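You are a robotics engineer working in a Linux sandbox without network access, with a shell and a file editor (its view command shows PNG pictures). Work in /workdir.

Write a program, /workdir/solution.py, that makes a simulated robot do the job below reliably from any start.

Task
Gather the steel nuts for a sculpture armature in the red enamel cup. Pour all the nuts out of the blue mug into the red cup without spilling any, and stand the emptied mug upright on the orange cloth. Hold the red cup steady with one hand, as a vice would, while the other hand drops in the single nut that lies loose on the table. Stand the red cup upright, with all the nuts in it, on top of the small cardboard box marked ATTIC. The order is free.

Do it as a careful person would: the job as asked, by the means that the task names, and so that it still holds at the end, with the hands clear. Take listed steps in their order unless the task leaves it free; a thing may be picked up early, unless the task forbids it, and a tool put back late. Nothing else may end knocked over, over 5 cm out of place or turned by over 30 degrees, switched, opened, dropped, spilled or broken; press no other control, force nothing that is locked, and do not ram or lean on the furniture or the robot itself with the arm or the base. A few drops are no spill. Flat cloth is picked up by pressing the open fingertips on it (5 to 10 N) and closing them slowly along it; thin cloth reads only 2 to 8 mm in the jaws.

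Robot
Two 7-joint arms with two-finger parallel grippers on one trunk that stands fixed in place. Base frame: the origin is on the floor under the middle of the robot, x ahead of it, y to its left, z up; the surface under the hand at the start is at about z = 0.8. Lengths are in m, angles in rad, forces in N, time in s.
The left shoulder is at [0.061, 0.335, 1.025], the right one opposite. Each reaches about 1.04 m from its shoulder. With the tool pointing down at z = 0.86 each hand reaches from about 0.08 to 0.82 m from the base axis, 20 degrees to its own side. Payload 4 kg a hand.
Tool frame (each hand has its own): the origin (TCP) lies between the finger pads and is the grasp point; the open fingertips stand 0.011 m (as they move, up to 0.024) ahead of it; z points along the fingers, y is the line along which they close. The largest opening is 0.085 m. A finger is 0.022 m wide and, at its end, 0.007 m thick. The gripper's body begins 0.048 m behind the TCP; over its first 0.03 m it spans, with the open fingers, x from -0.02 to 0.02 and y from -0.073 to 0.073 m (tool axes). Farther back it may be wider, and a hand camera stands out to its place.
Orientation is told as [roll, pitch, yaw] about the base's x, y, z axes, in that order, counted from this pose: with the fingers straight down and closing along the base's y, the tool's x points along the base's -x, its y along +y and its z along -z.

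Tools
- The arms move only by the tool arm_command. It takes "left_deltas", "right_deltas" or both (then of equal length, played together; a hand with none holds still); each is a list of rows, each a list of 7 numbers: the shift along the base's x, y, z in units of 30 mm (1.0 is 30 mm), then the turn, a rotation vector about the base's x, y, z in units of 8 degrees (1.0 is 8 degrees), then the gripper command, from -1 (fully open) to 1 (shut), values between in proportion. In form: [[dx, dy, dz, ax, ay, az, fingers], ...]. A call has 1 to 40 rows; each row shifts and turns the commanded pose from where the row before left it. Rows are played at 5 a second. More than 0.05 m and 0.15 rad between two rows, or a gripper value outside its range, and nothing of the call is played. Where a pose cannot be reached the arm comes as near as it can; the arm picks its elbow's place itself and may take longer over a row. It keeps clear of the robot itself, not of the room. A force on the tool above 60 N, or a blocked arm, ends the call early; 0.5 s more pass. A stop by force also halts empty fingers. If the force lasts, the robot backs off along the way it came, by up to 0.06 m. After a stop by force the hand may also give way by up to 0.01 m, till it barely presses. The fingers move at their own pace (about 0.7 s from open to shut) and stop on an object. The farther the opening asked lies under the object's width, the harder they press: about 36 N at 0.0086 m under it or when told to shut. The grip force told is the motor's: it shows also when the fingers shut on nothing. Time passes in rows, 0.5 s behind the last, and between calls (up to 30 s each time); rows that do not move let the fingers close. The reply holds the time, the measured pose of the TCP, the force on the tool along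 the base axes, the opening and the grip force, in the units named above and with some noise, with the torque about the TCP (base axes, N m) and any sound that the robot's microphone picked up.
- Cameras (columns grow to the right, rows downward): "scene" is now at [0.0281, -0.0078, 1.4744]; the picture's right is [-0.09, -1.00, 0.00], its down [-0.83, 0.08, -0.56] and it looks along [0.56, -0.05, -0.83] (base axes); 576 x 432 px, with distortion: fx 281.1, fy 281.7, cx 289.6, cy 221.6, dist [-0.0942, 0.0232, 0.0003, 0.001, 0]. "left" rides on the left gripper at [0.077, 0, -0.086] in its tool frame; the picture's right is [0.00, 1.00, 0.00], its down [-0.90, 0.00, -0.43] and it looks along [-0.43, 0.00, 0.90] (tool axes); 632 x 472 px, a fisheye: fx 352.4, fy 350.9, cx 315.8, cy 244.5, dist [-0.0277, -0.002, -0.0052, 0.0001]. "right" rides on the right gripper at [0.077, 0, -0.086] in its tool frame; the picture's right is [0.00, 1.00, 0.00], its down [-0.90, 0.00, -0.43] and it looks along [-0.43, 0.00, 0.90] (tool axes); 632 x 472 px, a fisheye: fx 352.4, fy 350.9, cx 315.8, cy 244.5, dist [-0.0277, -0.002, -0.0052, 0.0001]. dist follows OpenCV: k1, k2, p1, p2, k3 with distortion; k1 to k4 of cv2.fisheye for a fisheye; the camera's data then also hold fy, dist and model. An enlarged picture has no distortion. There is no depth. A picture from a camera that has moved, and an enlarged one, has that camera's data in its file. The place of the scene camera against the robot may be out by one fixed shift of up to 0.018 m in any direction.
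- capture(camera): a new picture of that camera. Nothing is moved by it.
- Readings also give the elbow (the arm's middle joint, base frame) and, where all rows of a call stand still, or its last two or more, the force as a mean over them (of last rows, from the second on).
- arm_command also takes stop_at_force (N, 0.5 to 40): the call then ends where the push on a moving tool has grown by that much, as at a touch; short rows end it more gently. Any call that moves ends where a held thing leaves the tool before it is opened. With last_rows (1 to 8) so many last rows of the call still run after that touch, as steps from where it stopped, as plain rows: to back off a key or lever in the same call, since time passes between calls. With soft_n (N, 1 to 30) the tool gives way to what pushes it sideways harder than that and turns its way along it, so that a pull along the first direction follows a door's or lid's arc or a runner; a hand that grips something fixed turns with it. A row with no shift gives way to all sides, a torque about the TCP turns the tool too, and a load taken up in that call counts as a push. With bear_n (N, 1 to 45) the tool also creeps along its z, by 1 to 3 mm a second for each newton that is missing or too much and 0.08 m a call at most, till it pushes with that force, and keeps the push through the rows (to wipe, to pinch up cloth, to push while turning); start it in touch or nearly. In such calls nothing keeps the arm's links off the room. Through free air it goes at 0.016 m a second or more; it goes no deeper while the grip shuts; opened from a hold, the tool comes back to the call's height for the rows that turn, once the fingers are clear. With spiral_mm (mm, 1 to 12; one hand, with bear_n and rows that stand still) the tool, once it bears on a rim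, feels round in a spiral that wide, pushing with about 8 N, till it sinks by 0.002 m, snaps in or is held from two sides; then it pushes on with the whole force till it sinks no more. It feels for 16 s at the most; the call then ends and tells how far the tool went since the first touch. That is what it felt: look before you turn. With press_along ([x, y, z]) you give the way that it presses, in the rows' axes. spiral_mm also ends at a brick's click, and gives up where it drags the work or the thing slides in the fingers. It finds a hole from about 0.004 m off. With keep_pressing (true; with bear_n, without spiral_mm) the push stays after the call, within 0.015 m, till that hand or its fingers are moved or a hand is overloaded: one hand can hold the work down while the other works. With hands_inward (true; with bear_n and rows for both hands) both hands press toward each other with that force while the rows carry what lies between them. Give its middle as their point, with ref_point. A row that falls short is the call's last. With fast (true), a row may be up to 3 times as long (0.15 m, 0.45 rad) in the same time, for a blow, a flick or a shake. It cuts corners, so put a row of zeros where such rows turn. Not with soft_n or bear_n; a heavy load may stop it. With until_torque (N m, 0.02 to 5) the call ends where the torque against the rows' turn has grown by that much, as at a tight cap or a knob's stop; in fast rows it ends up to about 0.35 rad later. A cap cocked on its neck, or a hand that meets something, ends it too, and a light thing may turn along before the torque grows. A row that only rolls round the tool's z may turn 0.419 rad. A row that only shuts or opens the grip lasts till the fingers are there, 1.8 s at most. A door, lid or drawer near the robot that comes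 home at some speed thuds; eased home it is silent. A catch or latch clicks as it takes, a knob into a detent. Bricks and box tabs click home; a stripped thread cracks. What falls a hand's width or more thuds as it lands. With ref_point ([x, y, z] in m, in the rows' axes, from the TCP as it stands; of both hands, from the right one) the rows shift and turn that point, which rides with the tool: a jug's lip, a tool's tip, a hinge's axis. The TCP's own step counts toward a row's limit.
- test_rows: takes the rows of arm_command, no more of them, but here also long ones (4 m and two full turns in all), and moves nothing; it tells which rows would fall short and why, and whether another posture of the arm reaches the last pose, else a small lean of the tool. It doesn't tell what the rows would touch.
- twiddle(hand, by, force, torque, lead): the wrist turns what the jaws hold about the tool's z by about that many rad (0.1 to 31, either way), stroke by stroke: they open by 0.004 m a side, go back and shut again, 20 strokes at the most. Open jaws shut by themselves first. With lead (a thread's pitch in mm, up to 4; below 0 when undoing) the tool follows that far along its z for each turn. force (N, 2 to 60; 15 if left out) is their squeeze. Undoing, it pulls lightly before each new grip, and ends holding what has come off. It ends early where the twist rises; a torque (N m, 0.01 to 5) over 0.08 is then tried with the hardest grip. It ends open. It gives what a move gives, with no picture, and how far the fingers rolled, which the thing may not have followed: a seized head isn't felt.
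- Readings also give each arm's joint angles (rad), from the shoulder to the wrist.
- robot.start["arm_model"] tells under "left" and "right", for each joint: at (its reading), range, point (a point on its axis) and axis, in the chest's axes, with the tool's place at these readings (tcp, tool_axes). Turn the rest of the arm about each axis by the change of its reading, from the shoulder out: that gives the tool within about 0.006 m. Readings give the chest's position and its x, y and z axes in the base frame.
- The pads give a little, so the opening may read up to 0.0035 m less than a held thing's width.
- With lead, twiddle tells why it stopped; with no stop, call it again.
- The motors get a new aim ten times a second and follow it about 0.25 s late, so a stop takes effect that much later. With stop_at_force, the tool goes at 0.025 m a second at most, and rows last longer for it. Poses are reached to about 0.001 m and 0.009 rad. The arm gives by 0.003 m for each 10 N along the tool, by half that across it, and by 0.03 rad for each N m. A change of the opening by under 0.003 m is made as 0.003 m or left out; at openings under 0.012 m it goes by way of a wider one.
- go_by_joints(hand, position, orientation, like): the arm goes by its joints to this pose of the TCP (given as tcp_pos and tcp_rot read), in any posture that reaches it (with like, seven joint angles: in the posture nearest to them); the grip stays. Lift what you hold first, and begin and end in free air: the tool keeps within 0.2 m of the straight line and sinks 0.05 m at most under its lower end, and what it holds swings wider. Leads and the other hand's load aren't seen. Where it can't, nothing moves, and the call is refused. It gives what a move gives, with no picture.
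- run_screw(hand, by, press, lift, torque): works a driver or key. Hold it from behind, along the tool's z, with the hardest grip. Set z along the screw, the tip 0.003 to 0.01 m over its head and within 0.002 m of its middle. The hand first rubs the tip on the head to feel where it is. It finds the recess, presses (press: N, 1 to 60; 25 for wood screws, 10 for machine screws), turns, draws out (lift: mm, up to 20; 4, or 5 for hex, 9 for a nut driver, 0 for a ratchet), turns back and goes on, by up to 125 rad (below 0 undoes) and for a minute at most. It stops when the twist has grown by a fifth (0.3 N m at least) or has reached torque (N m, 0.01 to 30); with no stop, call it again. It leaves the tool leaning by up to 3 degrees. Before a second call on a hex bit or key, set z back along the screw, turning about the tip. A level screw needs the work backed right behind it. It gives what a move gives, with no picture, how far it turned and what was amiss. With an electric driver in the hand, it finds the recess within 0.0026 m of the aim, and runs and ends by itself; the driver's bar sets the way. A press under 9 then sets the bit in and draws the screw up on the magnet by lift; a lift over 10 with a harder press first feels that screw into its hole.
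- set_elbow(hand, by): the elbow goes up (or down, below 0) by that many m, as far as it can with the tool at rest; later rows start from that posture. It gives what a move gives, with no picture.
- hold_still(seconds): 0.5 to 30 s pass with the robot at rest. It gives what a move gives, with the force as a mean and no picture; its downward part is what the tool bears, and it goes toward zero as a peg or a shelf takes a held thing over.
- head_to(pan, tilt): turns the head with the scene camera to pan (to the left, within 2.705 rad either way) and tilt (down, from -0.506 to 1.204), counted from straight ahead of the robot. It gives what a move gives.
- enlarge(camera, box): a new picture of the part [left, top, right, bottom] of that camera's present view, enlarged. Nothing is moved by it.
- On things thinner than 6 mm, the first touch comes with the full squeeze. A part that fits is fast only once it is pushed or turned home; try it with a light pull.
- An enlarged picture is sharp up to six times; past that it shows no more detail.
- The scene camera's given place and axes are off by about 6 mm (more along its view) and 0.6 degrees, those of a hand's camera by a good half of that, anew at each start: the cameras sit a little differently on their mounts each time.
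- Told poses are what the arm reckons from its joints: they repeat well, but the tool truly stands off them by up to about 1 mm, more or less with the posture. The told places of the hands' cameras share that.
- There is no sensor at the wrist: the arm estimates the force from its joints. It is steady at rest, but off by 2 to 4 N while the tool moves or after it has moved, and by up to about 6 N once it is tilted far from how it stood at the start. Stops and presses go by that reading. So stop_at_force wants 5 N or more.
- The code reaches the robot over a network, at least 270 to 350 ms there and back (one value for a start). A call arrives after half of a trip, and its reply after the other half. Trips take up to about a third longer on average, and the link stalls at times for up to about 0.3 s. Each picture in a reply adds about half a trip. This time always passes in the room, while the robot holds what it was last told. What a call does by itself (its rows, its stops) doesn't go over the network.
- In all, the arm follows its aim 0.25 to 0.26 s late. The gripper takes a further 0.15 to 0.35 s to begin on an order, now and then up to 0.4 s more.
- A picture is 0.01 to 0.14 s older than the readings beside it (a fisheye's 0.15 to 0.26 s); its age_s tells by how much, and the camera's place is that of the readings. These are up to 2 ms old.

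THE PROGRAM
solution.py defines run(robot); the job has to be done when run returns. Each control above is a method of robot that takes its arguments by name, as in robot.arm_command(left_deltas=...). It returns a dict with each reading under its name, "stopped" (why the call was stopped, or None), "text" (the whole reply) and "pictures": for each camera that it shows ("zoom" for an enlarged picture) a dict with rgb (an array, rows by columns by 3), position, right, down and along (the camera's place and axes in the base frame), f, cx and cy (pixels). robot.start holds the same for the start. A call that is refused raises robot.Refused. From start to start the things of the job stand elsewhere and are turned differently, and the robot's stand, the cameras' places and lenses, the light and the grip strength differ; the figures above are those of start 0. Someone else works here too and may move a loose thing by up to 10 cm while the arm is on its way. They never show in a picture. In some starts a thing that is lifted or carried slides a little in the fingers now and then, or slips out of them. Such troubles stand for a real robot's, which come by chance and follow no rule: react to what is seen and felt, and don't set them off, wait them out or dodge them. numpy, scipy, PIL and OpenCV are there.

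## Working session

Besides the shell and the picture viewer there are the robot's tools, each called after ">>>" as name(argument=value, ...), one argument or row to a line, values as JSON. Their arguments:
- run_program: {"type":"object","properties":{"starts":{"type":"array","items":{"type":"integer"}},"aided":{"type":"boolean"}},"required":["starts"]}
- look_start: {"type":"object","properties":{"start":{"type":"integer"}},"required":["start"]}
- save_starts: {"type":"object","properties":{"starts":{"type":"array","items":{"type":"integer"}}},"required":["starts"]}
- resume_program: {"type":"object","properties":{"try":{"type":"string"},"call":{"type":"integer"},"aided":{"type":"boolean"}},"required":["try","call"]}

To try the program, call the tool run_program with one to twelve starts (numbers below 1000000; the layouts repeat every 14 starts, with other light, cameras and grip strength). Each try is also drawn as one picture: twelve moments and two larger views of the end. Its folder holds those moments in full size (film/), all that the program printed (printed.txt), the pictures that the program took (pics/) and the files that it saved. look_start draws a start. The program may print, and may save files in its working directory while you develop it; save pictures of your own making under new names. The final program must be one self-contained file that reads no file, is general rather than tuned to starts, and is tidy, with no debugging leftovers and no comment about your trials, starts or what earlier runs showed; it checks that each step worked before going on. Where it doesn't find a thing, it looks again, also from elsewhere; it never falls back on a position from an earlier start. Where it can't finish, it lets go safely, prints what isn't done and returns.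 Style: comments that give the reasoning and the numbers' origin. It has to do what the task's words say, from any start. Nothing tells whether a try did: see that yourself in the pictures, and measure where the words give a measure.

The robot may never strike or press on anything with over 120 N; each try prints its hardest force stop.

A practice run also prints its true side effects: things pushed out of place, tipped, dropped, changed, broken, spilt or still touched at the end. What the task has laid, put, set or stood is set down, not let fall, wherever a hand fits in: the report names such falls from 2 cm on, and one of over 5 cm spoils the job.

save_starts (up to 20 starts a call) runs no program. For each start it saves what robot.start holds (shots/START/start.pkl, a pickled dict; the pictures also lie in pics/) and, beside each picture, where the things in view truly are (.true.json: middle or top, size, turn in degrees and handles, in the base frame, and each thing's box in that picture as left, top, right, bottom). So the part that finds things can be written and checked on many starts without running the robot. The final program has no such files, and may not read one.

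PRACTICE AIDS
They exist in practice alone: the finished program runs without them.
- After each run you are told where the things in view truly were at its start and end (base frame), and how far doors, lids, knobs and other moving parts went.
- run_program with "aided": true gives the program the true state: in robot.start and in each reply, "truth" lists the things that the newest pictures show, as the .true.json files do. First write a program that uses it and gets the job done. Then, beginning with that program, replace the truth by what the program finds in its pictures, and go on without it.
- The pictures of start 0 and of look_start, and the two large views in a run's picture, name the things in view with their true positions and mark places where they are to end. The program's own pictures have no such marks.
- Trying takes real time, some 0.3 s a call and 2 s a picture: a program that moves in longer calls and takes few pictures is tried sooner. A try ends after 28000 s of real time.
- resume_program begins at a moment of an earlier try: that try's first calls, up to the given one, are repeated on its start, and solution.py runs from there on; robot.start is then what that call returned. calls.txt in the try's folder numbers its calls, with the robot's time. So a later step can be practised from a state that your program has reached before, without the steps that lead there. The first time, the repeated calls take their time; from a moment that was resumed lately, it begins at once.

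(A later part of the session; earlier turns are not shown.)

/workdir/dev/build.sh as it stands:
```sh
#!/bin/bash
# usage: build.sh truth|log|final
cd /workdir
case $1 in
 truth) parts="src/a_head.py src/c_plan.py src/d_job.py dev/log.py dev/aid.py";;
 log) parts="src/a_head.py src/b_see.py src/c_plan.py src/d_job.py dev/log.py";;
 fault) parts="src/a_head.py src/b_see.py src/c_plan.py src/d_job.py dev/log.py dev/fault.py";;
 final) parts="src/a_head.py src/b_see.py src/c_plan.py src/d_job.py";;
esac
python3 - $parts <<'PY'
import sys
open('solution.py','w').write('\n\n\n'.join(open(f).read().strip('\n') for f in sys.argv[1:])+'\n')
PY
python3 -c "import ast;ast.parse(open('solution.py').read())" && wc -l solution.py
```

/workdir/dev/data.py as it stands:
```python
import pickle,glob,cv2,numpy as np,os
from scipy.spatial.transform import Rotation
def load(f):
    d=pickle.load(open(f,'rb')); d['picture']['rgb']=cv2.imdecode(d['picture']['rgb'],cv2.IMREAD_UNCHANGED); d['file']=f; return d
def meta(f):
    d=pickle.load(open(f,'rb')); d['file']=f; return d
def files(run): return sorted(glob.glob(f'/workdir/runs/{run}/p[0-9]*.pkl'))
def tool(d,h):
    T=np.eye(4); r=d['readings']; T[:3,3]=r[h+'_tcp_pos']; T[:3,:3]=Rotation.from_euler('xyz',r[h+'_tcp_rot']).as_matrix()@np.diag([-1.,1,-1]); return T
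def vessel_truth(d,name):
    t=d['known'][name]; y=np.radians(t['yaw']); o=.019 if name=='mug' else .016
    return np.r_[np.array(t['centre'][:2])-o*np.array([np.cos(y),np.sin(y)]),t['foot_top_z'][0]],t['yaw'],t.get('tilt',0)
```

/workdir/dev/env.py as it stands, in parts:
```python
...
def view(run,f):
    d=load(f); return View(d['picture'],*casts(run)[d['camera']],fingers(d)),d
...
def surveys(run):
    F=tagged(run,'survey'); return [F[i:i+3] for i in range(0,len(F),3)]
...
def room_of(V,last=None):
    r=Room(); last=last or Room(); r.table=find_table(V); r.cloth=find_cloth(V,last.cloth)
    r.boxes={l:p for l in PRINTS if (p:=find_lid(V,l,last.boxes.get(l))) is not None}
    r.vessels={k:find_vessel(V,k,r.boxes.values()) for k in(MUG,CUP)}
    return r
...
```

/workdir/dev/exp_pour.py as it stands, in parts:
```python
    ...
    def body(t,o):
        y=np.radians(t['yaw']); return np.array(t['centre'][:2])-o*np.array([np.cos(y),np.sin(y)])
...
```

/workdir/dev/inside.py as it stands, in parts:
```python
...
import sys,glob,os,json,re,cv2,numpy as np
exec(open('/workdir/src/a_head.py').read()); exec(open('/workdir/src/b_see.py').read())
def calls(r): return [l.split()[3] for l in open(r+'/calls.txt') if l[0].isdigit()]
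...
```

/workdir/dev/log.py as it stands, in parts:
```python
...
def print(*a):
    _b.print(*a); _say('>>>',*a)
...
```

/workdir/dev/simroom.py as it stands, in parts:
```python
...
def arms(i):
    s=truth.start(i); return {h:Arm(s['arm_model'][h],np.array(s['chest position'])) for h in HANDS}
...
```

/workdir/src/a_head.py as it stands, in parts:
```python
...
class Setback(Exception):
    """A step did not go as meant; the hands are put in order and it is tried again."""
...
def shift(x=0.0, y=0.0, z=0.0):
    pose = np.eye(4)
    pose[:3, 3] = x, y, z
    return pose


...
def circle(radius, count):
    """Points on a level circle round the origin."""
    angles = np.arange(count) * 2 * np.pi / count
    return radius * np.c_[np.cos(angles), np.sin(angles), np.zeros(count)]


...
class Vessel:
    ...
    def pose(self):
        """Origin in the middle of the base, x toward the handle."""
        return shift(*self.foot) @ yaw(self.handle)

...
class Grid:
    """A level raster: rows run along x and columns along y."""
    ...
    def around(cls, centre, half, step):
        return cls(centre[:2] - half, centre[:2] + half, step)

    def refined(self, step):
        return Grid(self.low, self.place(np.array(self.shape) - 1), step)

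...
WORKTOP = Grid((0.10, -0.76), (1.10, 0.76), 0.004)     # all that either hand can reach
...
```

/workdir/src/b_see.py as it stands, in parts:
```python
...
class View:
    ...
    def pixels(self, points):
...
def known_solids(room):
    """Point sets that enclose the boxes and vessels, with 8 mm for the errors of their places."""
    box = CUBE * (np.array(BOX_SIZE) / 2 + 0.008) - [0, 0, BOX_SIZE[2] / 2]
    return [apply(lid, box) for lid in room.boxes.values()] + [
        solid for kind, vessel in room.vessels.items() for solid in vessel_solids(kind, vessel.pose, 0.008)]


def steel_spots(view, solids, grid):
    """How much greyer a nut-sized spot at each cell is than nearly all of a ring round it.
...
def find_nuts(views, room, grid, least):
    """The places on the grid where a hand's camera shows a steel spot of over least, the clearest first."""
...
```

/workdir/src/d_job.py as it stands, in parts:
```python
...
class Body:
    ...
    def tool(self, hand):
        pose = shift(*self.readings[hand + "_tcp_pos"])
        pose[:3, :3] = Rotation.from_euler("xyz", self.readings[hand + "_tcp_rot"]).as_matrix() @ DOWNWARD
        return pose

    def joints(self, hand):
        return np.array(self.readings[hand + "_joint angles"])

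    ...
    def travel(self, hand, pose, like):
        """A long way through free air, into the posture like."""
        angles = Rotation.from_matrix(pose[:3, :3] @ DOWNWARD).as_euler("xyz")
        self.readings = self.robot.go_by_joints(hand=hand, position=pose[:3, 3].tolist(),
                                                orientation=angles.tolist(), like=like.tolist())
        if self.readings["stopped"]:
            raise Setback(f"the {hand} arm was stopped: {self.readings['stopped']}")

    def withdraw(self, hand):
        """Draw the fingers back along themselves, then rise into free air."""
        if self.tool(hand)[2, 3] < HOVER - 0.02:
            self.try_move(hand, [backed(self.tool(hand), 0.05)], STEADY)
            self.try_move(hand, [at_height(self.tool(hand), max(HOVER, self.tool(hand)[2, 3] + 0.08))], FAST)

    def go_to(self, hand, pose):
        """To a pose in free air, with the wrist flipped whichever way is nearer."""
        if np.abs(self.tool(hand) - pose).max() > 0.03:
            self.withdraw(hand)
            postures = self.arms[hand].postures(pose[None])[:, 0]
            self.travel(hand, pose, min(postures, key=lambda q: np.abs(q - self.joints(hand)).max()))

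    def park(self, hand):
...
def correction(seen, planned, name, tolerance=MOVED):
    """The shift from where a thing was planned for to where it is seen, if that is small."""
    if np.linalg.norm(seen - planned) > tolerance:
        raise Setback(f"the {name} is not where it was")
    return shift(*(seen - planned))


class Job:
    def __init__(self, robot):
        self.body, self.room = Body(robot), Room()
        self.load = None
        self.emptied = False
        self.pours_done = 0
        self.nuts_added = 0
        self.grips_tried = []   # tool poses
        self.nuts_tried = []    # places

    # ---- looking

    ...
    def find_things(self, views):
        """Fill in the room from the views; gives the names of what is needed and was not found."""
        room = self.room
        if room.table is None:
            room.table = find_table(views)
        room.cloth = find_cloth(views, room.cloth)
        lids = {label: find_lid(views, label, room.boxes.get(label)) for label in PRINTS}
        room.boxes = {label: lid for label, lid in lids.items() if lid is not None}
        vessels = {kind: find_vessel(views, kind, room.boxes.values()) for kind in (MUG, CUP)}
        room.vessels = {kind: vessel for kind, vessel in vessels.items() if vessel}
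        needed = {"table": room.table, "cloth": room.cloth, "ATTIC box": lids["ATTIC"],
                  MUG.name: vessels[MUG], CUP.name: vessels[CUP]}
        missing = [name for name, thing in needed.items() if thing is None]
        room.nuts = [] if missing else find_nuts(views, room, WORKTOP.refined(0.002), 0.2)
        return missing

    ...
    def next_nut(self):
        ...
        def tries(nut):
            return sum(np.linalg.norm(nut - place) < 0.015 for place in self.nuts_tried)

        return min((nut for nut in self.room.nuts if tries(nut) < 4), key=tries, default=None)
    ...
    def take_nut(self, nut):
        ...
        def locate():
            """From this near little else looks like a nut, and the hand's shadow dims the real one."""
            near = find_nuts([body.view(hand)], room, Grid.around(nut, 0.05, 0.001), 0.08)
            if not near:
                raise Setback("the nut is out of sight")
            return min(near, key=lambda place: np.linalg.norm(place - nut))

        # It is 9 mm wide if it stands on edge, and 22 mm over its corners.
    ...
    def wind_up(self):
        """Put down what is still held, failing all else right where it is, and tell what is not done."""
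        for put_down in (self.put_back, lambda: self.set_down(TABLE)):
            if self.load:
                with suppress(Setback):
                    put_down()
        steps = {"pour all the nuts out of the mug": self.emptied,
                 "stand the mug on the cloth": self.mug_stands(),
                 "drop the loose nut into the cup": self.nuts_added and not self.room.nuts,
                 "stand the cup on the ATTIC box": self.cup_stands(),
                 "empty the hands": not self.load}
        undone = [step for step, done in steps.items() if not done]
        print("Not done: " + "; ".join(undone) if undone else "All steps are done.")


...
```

```bash
cd /workdir && grep -n -E ">>>|take_nut|drop_in|SURVEY|SHIFTED|REFUSED" runs/011_start1/log.txt | cut -c1-200 | sed 's/ q \[.*\]//' | head -90
```

```text
1:>>> FAULT cup_edge
4:     SURVEY missing [] boxes ['ATTIC', 'CELLAR'] {'blue mug': [-2, 3, 0], 'red cup': [2, 0, 0]} nuts [[0.683, 0.025, 0.8]]
43:     SURVEY missing [] boxes ['ATTIC', 'CELLAR'] {'blue mug': [1, 6, -1], 'red cup': [1, 1, 0]} nuts [[0.683, 0.026, 0.8]]
44:   139.8 r set_jaws<grasp<take_nut<advance              [0.4501, -0.4201, 1.1202] F [0.8, 2.6, -2.2] gap 0.0405
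45:   147.1 r travel<grasp<take_nut<advance                [0.6576, 0.0112, 1.0601] F [0.8, -0.6, -0.8] gap 0.0405
46:   149.2 r move<grasp<take_nut<advance                  [0.6545, 0.0158, 0.914] F [2.2, -0.4, 0.1] gap 0.0405
47:   151.1 r move<grasp<take_nut<advance                  [0.6647, 0.0203, 0.8692] F [1.0, 0.0, -0.6] gap 0.0405
48:   154.2 r move<grasp<take_nut<advance                  [0.6742, 0.0268, 0.8263] F [1.3, -0.4, -0.2] gap 0.0405
49:   155.8 r set_jaws<grasp<take_nut<advance              [0.674, 0.0267, 0.8261] F [1.1, -0.3, -0.1] gap 0.0
50:>>> Setback: the jaws missed the nut
56:     SURVEY missing [] boxes ['ATTIC', 'CELLAR'] {'blue mug': [0, 6, -1], 'red cup': [1, 1, 0]} nuts [[0.748, 0.097, 0.8]]
57:   181.1 r set_jaws<grasp<take_nut<advance              [0.4504, -0.4204, 1.12] F [0.6, 2.6, -1.4] gap 0.0401
58:   188.7 r travel<grasp<take_nut<advance                [0.703, 0.0716, 1.0602] F [0.8, -0.2, -1.3] gap 0.0401
59:   191.5 r move<grasp<take_nut<advance                  [0.7039, 0.0738, 0.9053] F [0.7, 1.5, -1.0] gap 0.0401
60:   193.4 r move<grasp<take_nut<advance                  [0.7222, 0.0839, 0.8653] F [1.4, 0.3, -1.1] gap 0.0401
61:   196.5 r move<grasp<take_nut<advance                  [0.7381, 0.0954, 0.8253] F [0.4, -0.5, 0.7] gap 0.0401
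62:   197.9 r set_jaws<grasp<take_nut<advance              [0.7385, 0.0948, 0.8267] F [1.2, -0.8, 0.9] gap 0.019
63:   200.1 r move<take_nut<advance                        [0.7221, 0.0868, 0.8619] F [1.8, 0.7, -1.1] gap 0.019
65:   213.8 r move<drop_in<advance                         [0.5202, 0.045, 0.8609] F [-0.6, 0.5, -1.3] gap 0.019
66:   215.6 l set_jaws<grasp<clamp<drop_in<advance         [0.45, 0.4199, 1.1202] F [-0.1, 2.4, -0.4] gap 0.0401
67:   225.4 l travel<grasp<clamp<drop_in<advance           [0.4135, 0.2528, 1.0603] F [1.9, 2.5, -1.2] gap 0.0401
69:   228.0 l move<grasp<clamp<drop_in<advance             [0.4102, 0.2572, 0.9389] F [0.9, 2.1, -0.4] gap 0.0401
71:   230.6 l move<grasp<clamp<drop_in<advance             [0.4028, 0.2258, 0.9083] F [0.8, 2.7, 0.4] gap 0.0401
73:   234.5 l move<grasp<clamp<drop_in<advance             [0.3947, 0.1948, 0.8762] F [2.4, 2.8, 0.0] gap 0.0401
74:   236.1 l set_jaws<grasp<clamp<drop_in<advance         [0.3955, 0.195, 0.8771] F [2.3, 2.9, 1.7] gap 0.0112
76:   240.1 r move<drop_in<advance                         [0.462, 0.1316, 0.9383] F [0.5, -0.7, -0.6] gap 0.019
77:   243.7 r move<drop_in<advance                         [0.4379, 0.1667, 0.8834] F [0.5, 0.0, -1.1] gap 0.019
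78:   245.1 r set_jaws<drop_in<advance                     [0.4381, 0.1666, 0.8838] F [0.1, 0.4, -0.5] gap 0.0313
79:   246.6 r wait<drop_in<advance                         [0.4381, 0.1666, 0.8838] F [-0.1, 0.5, -0.3] gap 0.0313
80:   249.4 r move<drop_in<advance                         [0.5206, 0.0475, 0.9392] F [-0.6, 0.6, -2.5] gap 0.0313
81:   251.0 l set_jaws<let_go<drop_in<advance              [0.3948, 0.1953, 0.8761] F [0.9, 2.0, -0.6] gap 0.0411
82:   252.4 l withdraw<let_go<drop_in<advance              [0.4035, 0.2301, 0.9118] F [1.1, 0.6, -2.8] gap 0.0411
83:   254.2 l withdraw<let_go<drop_in<advance              [0.4034, 0.2295, 1.0601] F [2.0, 1.4, -1.1] gap 0.0411
88:     SURVEY missing [] boxes ['ATTIC', 'CELLAR'] {'blue mug': [1, 6, -1], 'red cup': [1, 0, 0]} nuts []
102:>>> Setback: the left hand did not get there: stopped in row 5 (left hand): the held thing left the tool; the commanded pose is now the measured one
108:     SURVEY missing [] boxes ['ATTIC', 'CELLAR'] {'blue mug': [0, 6, -1], 'red cup': [2, 1, 0]} nuts [[0.467, 0.383, 0.8]]
109:   343.7 r set_jaws<grasp<take_nut<advance              [0.4499, -0.4197, 1.1203] F [0.7, 1.4, -1.4] gap 0.0401
110:   353.5 r travel<grasp<take_nut<advance                [0.441, 0.338, 1.0598] F [1.8, 0.6, -1.3] gap 0.0401
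111:>>> Setback: the nut is out of sight
114:     SURVEY missing [] boxes ['ATTIC', 'CELLAR'] {'blue mug': [1, 6, -1], 'red cup': [2, 1, 0]} nuts [[0.467, 0.388, 0.8]]
115:   384.1 r travel<grasp<take_nut<advance                [0.4408, 0.343, 1.0597] F [1.3, 1.3, -0.4] gap 0.0401
116:>>> Setback: the nut is out of sight
119:     SURVEY missing [] boxes ['ATTIC', 'CELLAR'] {'blue mug': [1, 6, -1], 'red cup': [2, 1, 0]} nuts [[0.468, 0.386, 0.8]]
120:   407.3 l set_jaws<grasp<take_nut<advance              [0.4503, 0.42, 1.12] F [-1.5, 3.3, -0.4] gap 0.0401
121:   417.2 l travel<grasp<take_nut<advance                [0.4677, 0.3859, 1.0594] F [-0.3, 0.6, -1.2] gap 0.0401
122:>>> Setback: the nut is out of sight
125:     SURVEY missing [] boxes ['ATTIC', 'CELLAR'] {'blue mug': [1, 6, -1], 'red cup': [2, 0, 0]} nuts [[0.467, 0.387, 0.8]]
126:   451.5 l travel<grasp<take_nut<advance                [0.4671, 0.3866, 1.0601] F [0.7, 1.6, -0.3] gap 0.0401
127:>>> Setback: the nut is out of sight
130:     SURVEY missing [] boxes ['ATTIC', 'CELLAR'] {'blue mug': [0, 6, -1], 'red cup': [2, 1, 0]} nuts [[0.467, 0.386, 0.8]]
154:     SURVEY missing [] boxes ['ATTIC', 'CELLAR'] {'blue mug': [0, 6, -1], 'red cup': [6, 1, 0]} nuts []
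179:     SURVEY missing [] boxes ['ATTIC', 'CELLAR'] {'blue mug': [1, 6, -1], 'red cup': [7, 2, 0]} nuts []
180:>>> All steps are done.
```

```bash
cd /workdir && grep -n -B4 -A6 -E "REFUSED" runs/011_start9/log.txt | cut -c1-230; echo; grep -n -E ">>>|SURVEY" runs/011_start8/log.txt | cut -c1-200
```

```text
85-   322.2 r withdraw<go_to<park<survey<advance           [0.4, 0.0016, 1.0607] F [3.0, -0.4, -1.9] gap 0.0312 q [0.51, 0.34, 0.21, 1.62, -0.76, 1.31, -1.29]
86-   333.2 r travel<go_to<park<survey<advance             [0.45, -0.4201, 1.1199] F [5.9, -1.2, -1.0] gap 0.0312 q [-0.93, 0.45, -0.17, 1.52, 2.36, -1.74, -0.97]
87-     SURVEY missing [] boxes ['ATTIC', 'CELLAR'] {'blue mug': [2, 1, -1], 'red cup': [-1, -1, 0]} nuts []
88-   354.0 r travel<go_to<survey<advance                  [0.3797, -0.0793, 1.1202] F [3.4, -2.5, -0.6] gap 0.0312 q [0.5, -0.06, -0.28, 1.77, 0.19, 1.04, -0.49]
89:   REFUSED go_by_joints travel<go_to<park<survey<advance it found no way there; nothing moved
90->>> Setback: it found no way there; nothing moved
91-   356.7 r wait<recover                                 [0.3801, -0.0797, 1.1201] F [3.3, -2.5, -0.6] gap 0.0312 q [0.5, -0.06, -0.28, 1.77, 0.19, 1.04, -0.49]
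92-   365.4 r travel<go_to<park<survey<advance             [0.4501, -0.4198, 1.1199] F [4.9, -2.1, -1.5] gap 0.0312 q [-0.96, 0.46, -0.22, 1.52, -0.77, 1.72, 2.15]
93-     SURVEY missing [] boxes ['ATTIC', 'CELLAR'] {'blue mug': [2, 1, -1], 'red cup': [0, -1, 0]} nuts []
94-   384.8 r travel<go_to<survey<advance                  [0.3799, -0.0795, 1.1202] F [1.4, -1.8, 0.3] gap 0.0312 q [0.56, -0.06, -0.22, 1.77, 0.2, 1.04, -0.5]
95-   394.0 r travel<go_to<park<survey<advance             [0.45, -0.4196, 1.1197] F [4.6, -2.3, -2.3] gap 0.0312 q [-0.97, 0.46, -0.24, 1.52, -0.76, 1.72, 2.15]

1:>>> FAULT nut_missed
4:     SURVEY missing [] boxes ['ATTIC', 'CELLAR'] {'blue mug': [-2, 0, 0], 'red cup': [-3, 0, 0]} nuts [[0.602, 0.099, 0.8]]
43:     SURVEY missing [] boxes ['ATTIC', 'CELLAR'] {'blue mug': [-1, -2, -1], 'red cup': [-3, 0, 0]} nuts [[0.602, 0.1, 0.8]]
50:>>> Setback: the jaws missed the nut
56:     SURVEY missing [] boxes ['ATTIC', 'CELLAR'] {'blue mug': [-1, -2, -1], 'red cup': [-4, 0, 0]} nuts [[0.602, 0.099, 0.8]]
66:>>> Setback: the right hand did not get there: stopped in row 14 (right hand): the held thing left the tool; the commanded pose is now the measured one
72:     SURVEY missing [] boxes ['ATTIC', 'CELLAR'] {'blue mug': [-1, -2, -1], 'red cup': [-3, 0, 0]} nuts [[0.491, -0.021, 0.8]]
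104:     SURVEY missing [] boxes ['ATTIC', 'CELLAR'] {'blue mug': [0, -3, -1], 'red cup': [-3, -1, 0]} nuts []
129:     SURVEY missing [] boxes ['ATTIC', 'CELLAR'] {'blue mug': [0, -4, -1], 'red cup': [2, -6, 0]} nuts []
130:>>> All steps are done.
```

```bash
cd /workdir/dev && export OMP_NUM_THREADS=1 && cat > t40.py <<'E'
from env import *
run='011_start1'
S=surveys(run); ims=[]; p=np.array([0.467,0.385,0.809])
for k in (3,4,5,9):
    VD=[view(run,f) for f in S[k]]; V=[v for v,_ in VD]; r=room_of(V); g=Grid.around(p,.03,.002)
    print(k,[ (d['camera'],round(float(steel_spots(v,known_solids(r),g).max()),3),d['readings'][d['camera']+'_finger_gap']) for v,d in VD if v.on_hand])
    if k in(3,4):
      for v,d in VD[1:]:
        im=d['picture']['rgb'].copy(); u=v.pixels(p); cv2.circle(im,tuple(np.int32(u)),18,(0,255,0),1)
        for s in v.fingers: cv2.polylines(im,[cv2.convexHull(v.pixels(s).astype(np.int32))],True,(255,0,255),1)
        ims.append(im)
cv2.imwrite('m.png',np.vstack([np.hstack(ims[:2]),np.hstack(ims[2:])])[...,::-1])
E
python3 t40.py
```

```text
3 [('left', 0.0, 0.0411), ('right', 0.0, 0.0313)]
4 [('left', 0.0, 0.0299), ('right', 0.222, 0.0313)]
5 [('left', 0.0, 0.0299), ('right', 0.21, 0.0401)]
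9 [('left', 0.0, 0.0384), ('right', -0.147, 0.0401)]
```

View /workdir/dev/m.png

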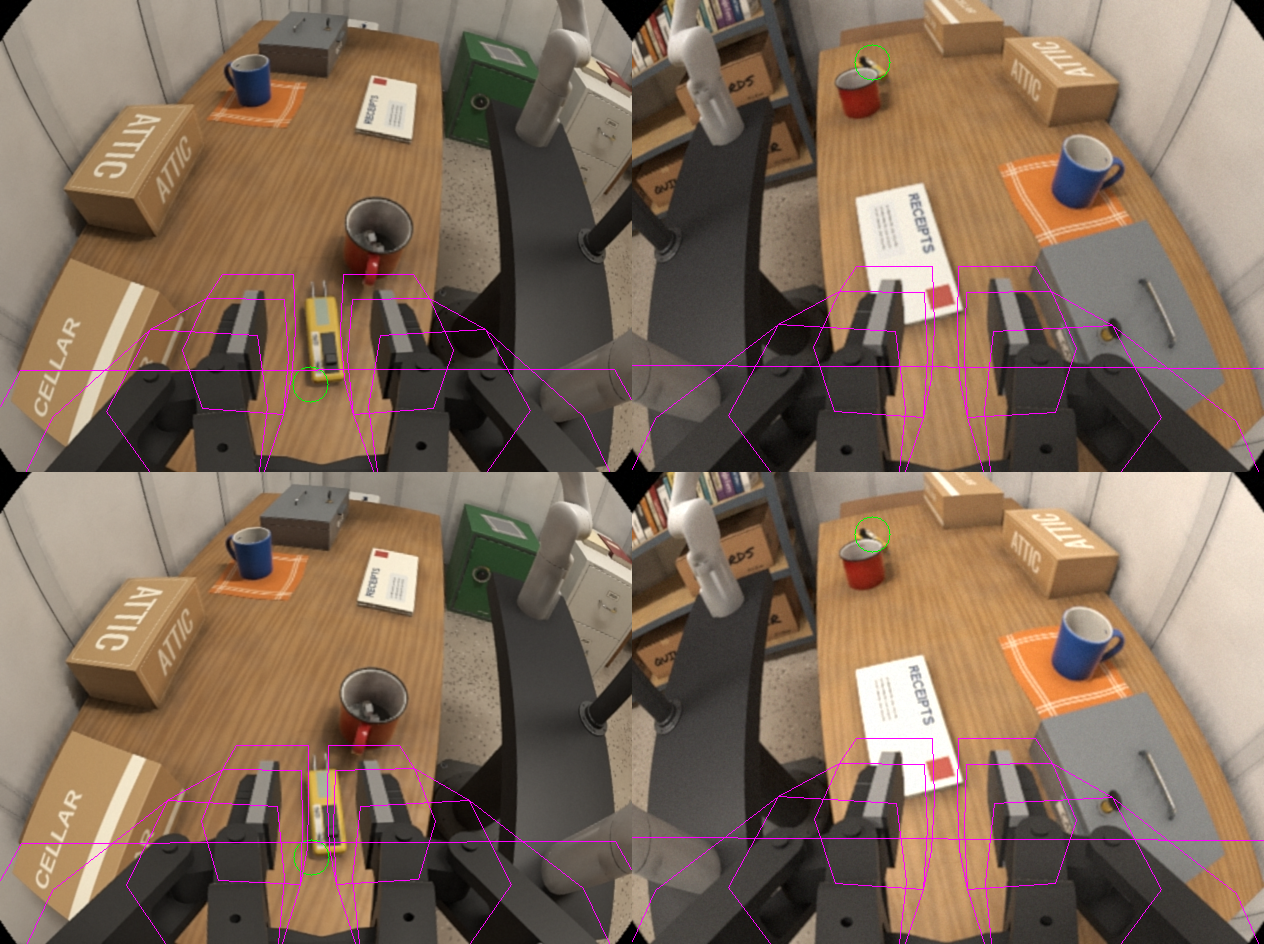

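```bash
cd /workdir && python3 - <<'E'
p='src/d_job.py'; s=open(p).read()
def rep(a,b):
    global s
    assert s.count(a)==1,a
    s=s.replace(a,b)
rep('''        """To a pose in free air, with the wrist flipped whichever way is nearer."""
        if np.abs(self.tool(hand) - pose).max() > 0.03:
            self.withdraw(hand)
            postures = self.arms[hand].postures(pose[None])[:, 0]
            self.travel(hand, pose, min(postures, key=lambda q: np.abs(q - self.joints(hand)).max()))
''','''        """To a pose in free air, with the wrist flipped whichever way is nearer, or else the other way."""
        if np.abs(self.tool(hand) - pose).max() > 0.03:
            self.withdraw(hand)
            postures = self.arms[hand].postures(pose[None])[:, 0]
            nearer, farther = sorted(postures, key=lambda q: np.abs(q - self.joints(hand)).max())
            try:
                self.travel(hand, pose, nearer)
            except self.robot.Refused:
                self.travel(hand, pose, farther)
''')
rep('''    return shift(*(seen - planned))

''','''    return shift(*(seen - planned))


def count_at(nut, places):
    """How many of the places are that of the nut, to within its own size."""
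    return sum(np.linalg.norm(nut - place) < 0.015 for place in places)

''')
rep('''        self.nuts_tried = []    # places
''','''        self.nuts_tried = []    # places
        self.bare_places = []   # where a look from near showed no nut
''')
rep('''        room.nuts = [] if missing else find_nuts(views, room, WORKTOP.refined(0.002), 0.2)
''','''        spots = [] if missing else find_nuts(views, room, WORKTOP.refined(0.002), 0.2)
        # From afar any grey patch may pass for a nut; once the loose one is in, the near look decides.
        room.nuts = [nut for nut in spots if not (self.nuts_added and count_at(nut, self.bare_places))]
''')
rep('''            return sum(np.linalg.norm(nut - place) < 0.015 for place in self.nuts_tried)
''','''            return count_at(nut, self.nuts_tried)
''')
rep('''            if not near:
                raise Setback("the nut is out of sight")
''','''            if not near:
                self.bare_places.append(nut)
                raise Setback("the nut is out of sight")
''')
rep('''                with suppress(Setback):
''','''                with suppress(Setback, self.body.robot.Refused):
''')
open(p,'w').write(s)
E
python3 - <<'E'
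# slips so far: what, how high above the table, and whether the first carrying leg was low
import glob,re
for f in sorted(glob.glob('/workdir/runs/0*/log.txt')):
    L=open(f).read().split('\n')
    for i,l in enumerate(L):
        if 'left the tool' in l and not l.startswith('>>>'):
            g=[x for x in L[:i] if 'set_jaws<grasp' in x][-1]
            z=lambda x:float(re.search(r'\[[-\d.]+, [-\d.]+, ([\d.]+)\]',x).group(1))
            print(f.split('/')[-2],l.split()[2][:40],'dz %.3f'%(z(l)-z(g)))
E
```

```text
Traceback (most recent call last):
  File "<stdin>", line 7, in <module>
IndexError: list index out of range
```

```bash
cd /workdir && python3 - <<'E'
import glob,re
for f in sorted(glob.glob('/workdir/runs/0*/log.txt')):
    L=open(f).read().split('\n')
    for i,l in enumerate(L):
        if 'left the tool' in l and not l.startswith('>>>'):
            g=[x for x in L[:i] if 'set_jaws<grasp' in x]
            if not g: continue
            z=lambda x:float(re.search(r'\[[-\d.]+, [-\d.]+, ([\d.]+)\]',x).group(1))
            print(f.split('/')[-2],l.split()[2][:40],'height at slip %.3f'%(z(l)-z(g[-1])))
E
dev/build.sh final; awk 'length>118{print FILENAME": "FNR": "length}' solution.py
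python3 - <<'E'
# unused names / quick static check
import ast,re
s=open('/workdir/solution.py').read(); t=ast.parse(s)
names=[n.name for n in ast.walk(t) if isinstance(n,(ast.FunctionDef,ast.ClassDef))]+[x.id for n in t.body if isinstance(n,ast.Assign) for tt in n.targets for x in ast.walk(tt) if isinstance(x,ast.Name)]
names+=[a.asname or a.name for n in t.body if isinstance(n,(ast.Import,ast.ImportFrom)) for a in n.names]
print([n for n in names if len(re.findall(r'\b'+n+r'\b',s))<2])
exec(s); print('ok')
E
```

```text
008_start28 move<carry<pour<advance height at slip 0.045
008_start39 move<carry<pour<advance height at slip 0.045
011_start1 move<carry<stand<advance height at slip 0.044
011_start8 move<drop_in<advance height at slip 0.111
1496 solution.py
[]
ok
```

```bash
cd /workdir && sed -i 's/\btrials\b/guesses/g' src/b_see.py && python3 - <<'E'
p='/workdir/src/b_see.py'; s=open(p).read()
s=s.replace("""    guesses = np.array(list(product(np.radians(np.arange(-21, 21.1, 0.75)),
                                   np.linspace""","""    guesses = np.array(list(product(np.radians(np.arange(-21, 21.1, 0.75)),
                                    np.linspace""")
open(p,'w').write(s)
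E
dev/build.sh final; grep -n -i -E "trial|debug|earlier|truth|aided|\bTODO" solution.py; grep -n "print(" solution.py; grep -n -A3 "guesses = " solution.py
```

```text
1496 solution.py
1484:        print("Not done: " + "; ".join(undone) if undone else "All steps are done.")
1494:            print("Setback:", why)
645:    guesses = np.array(list(product(np.radians(np.arange(-21, 21.1, 0.75)),
646-                                    np.linspace(-0.004, 0.004, 9), np.linspace(-0.008, 0.008, 5))))
647-    turns = np.tile(np.eye(4), (len(guesses), 1, 1))
648-    turns[:, :3, :3] = turned(guesses[:, :1] * view.axes[0])
```

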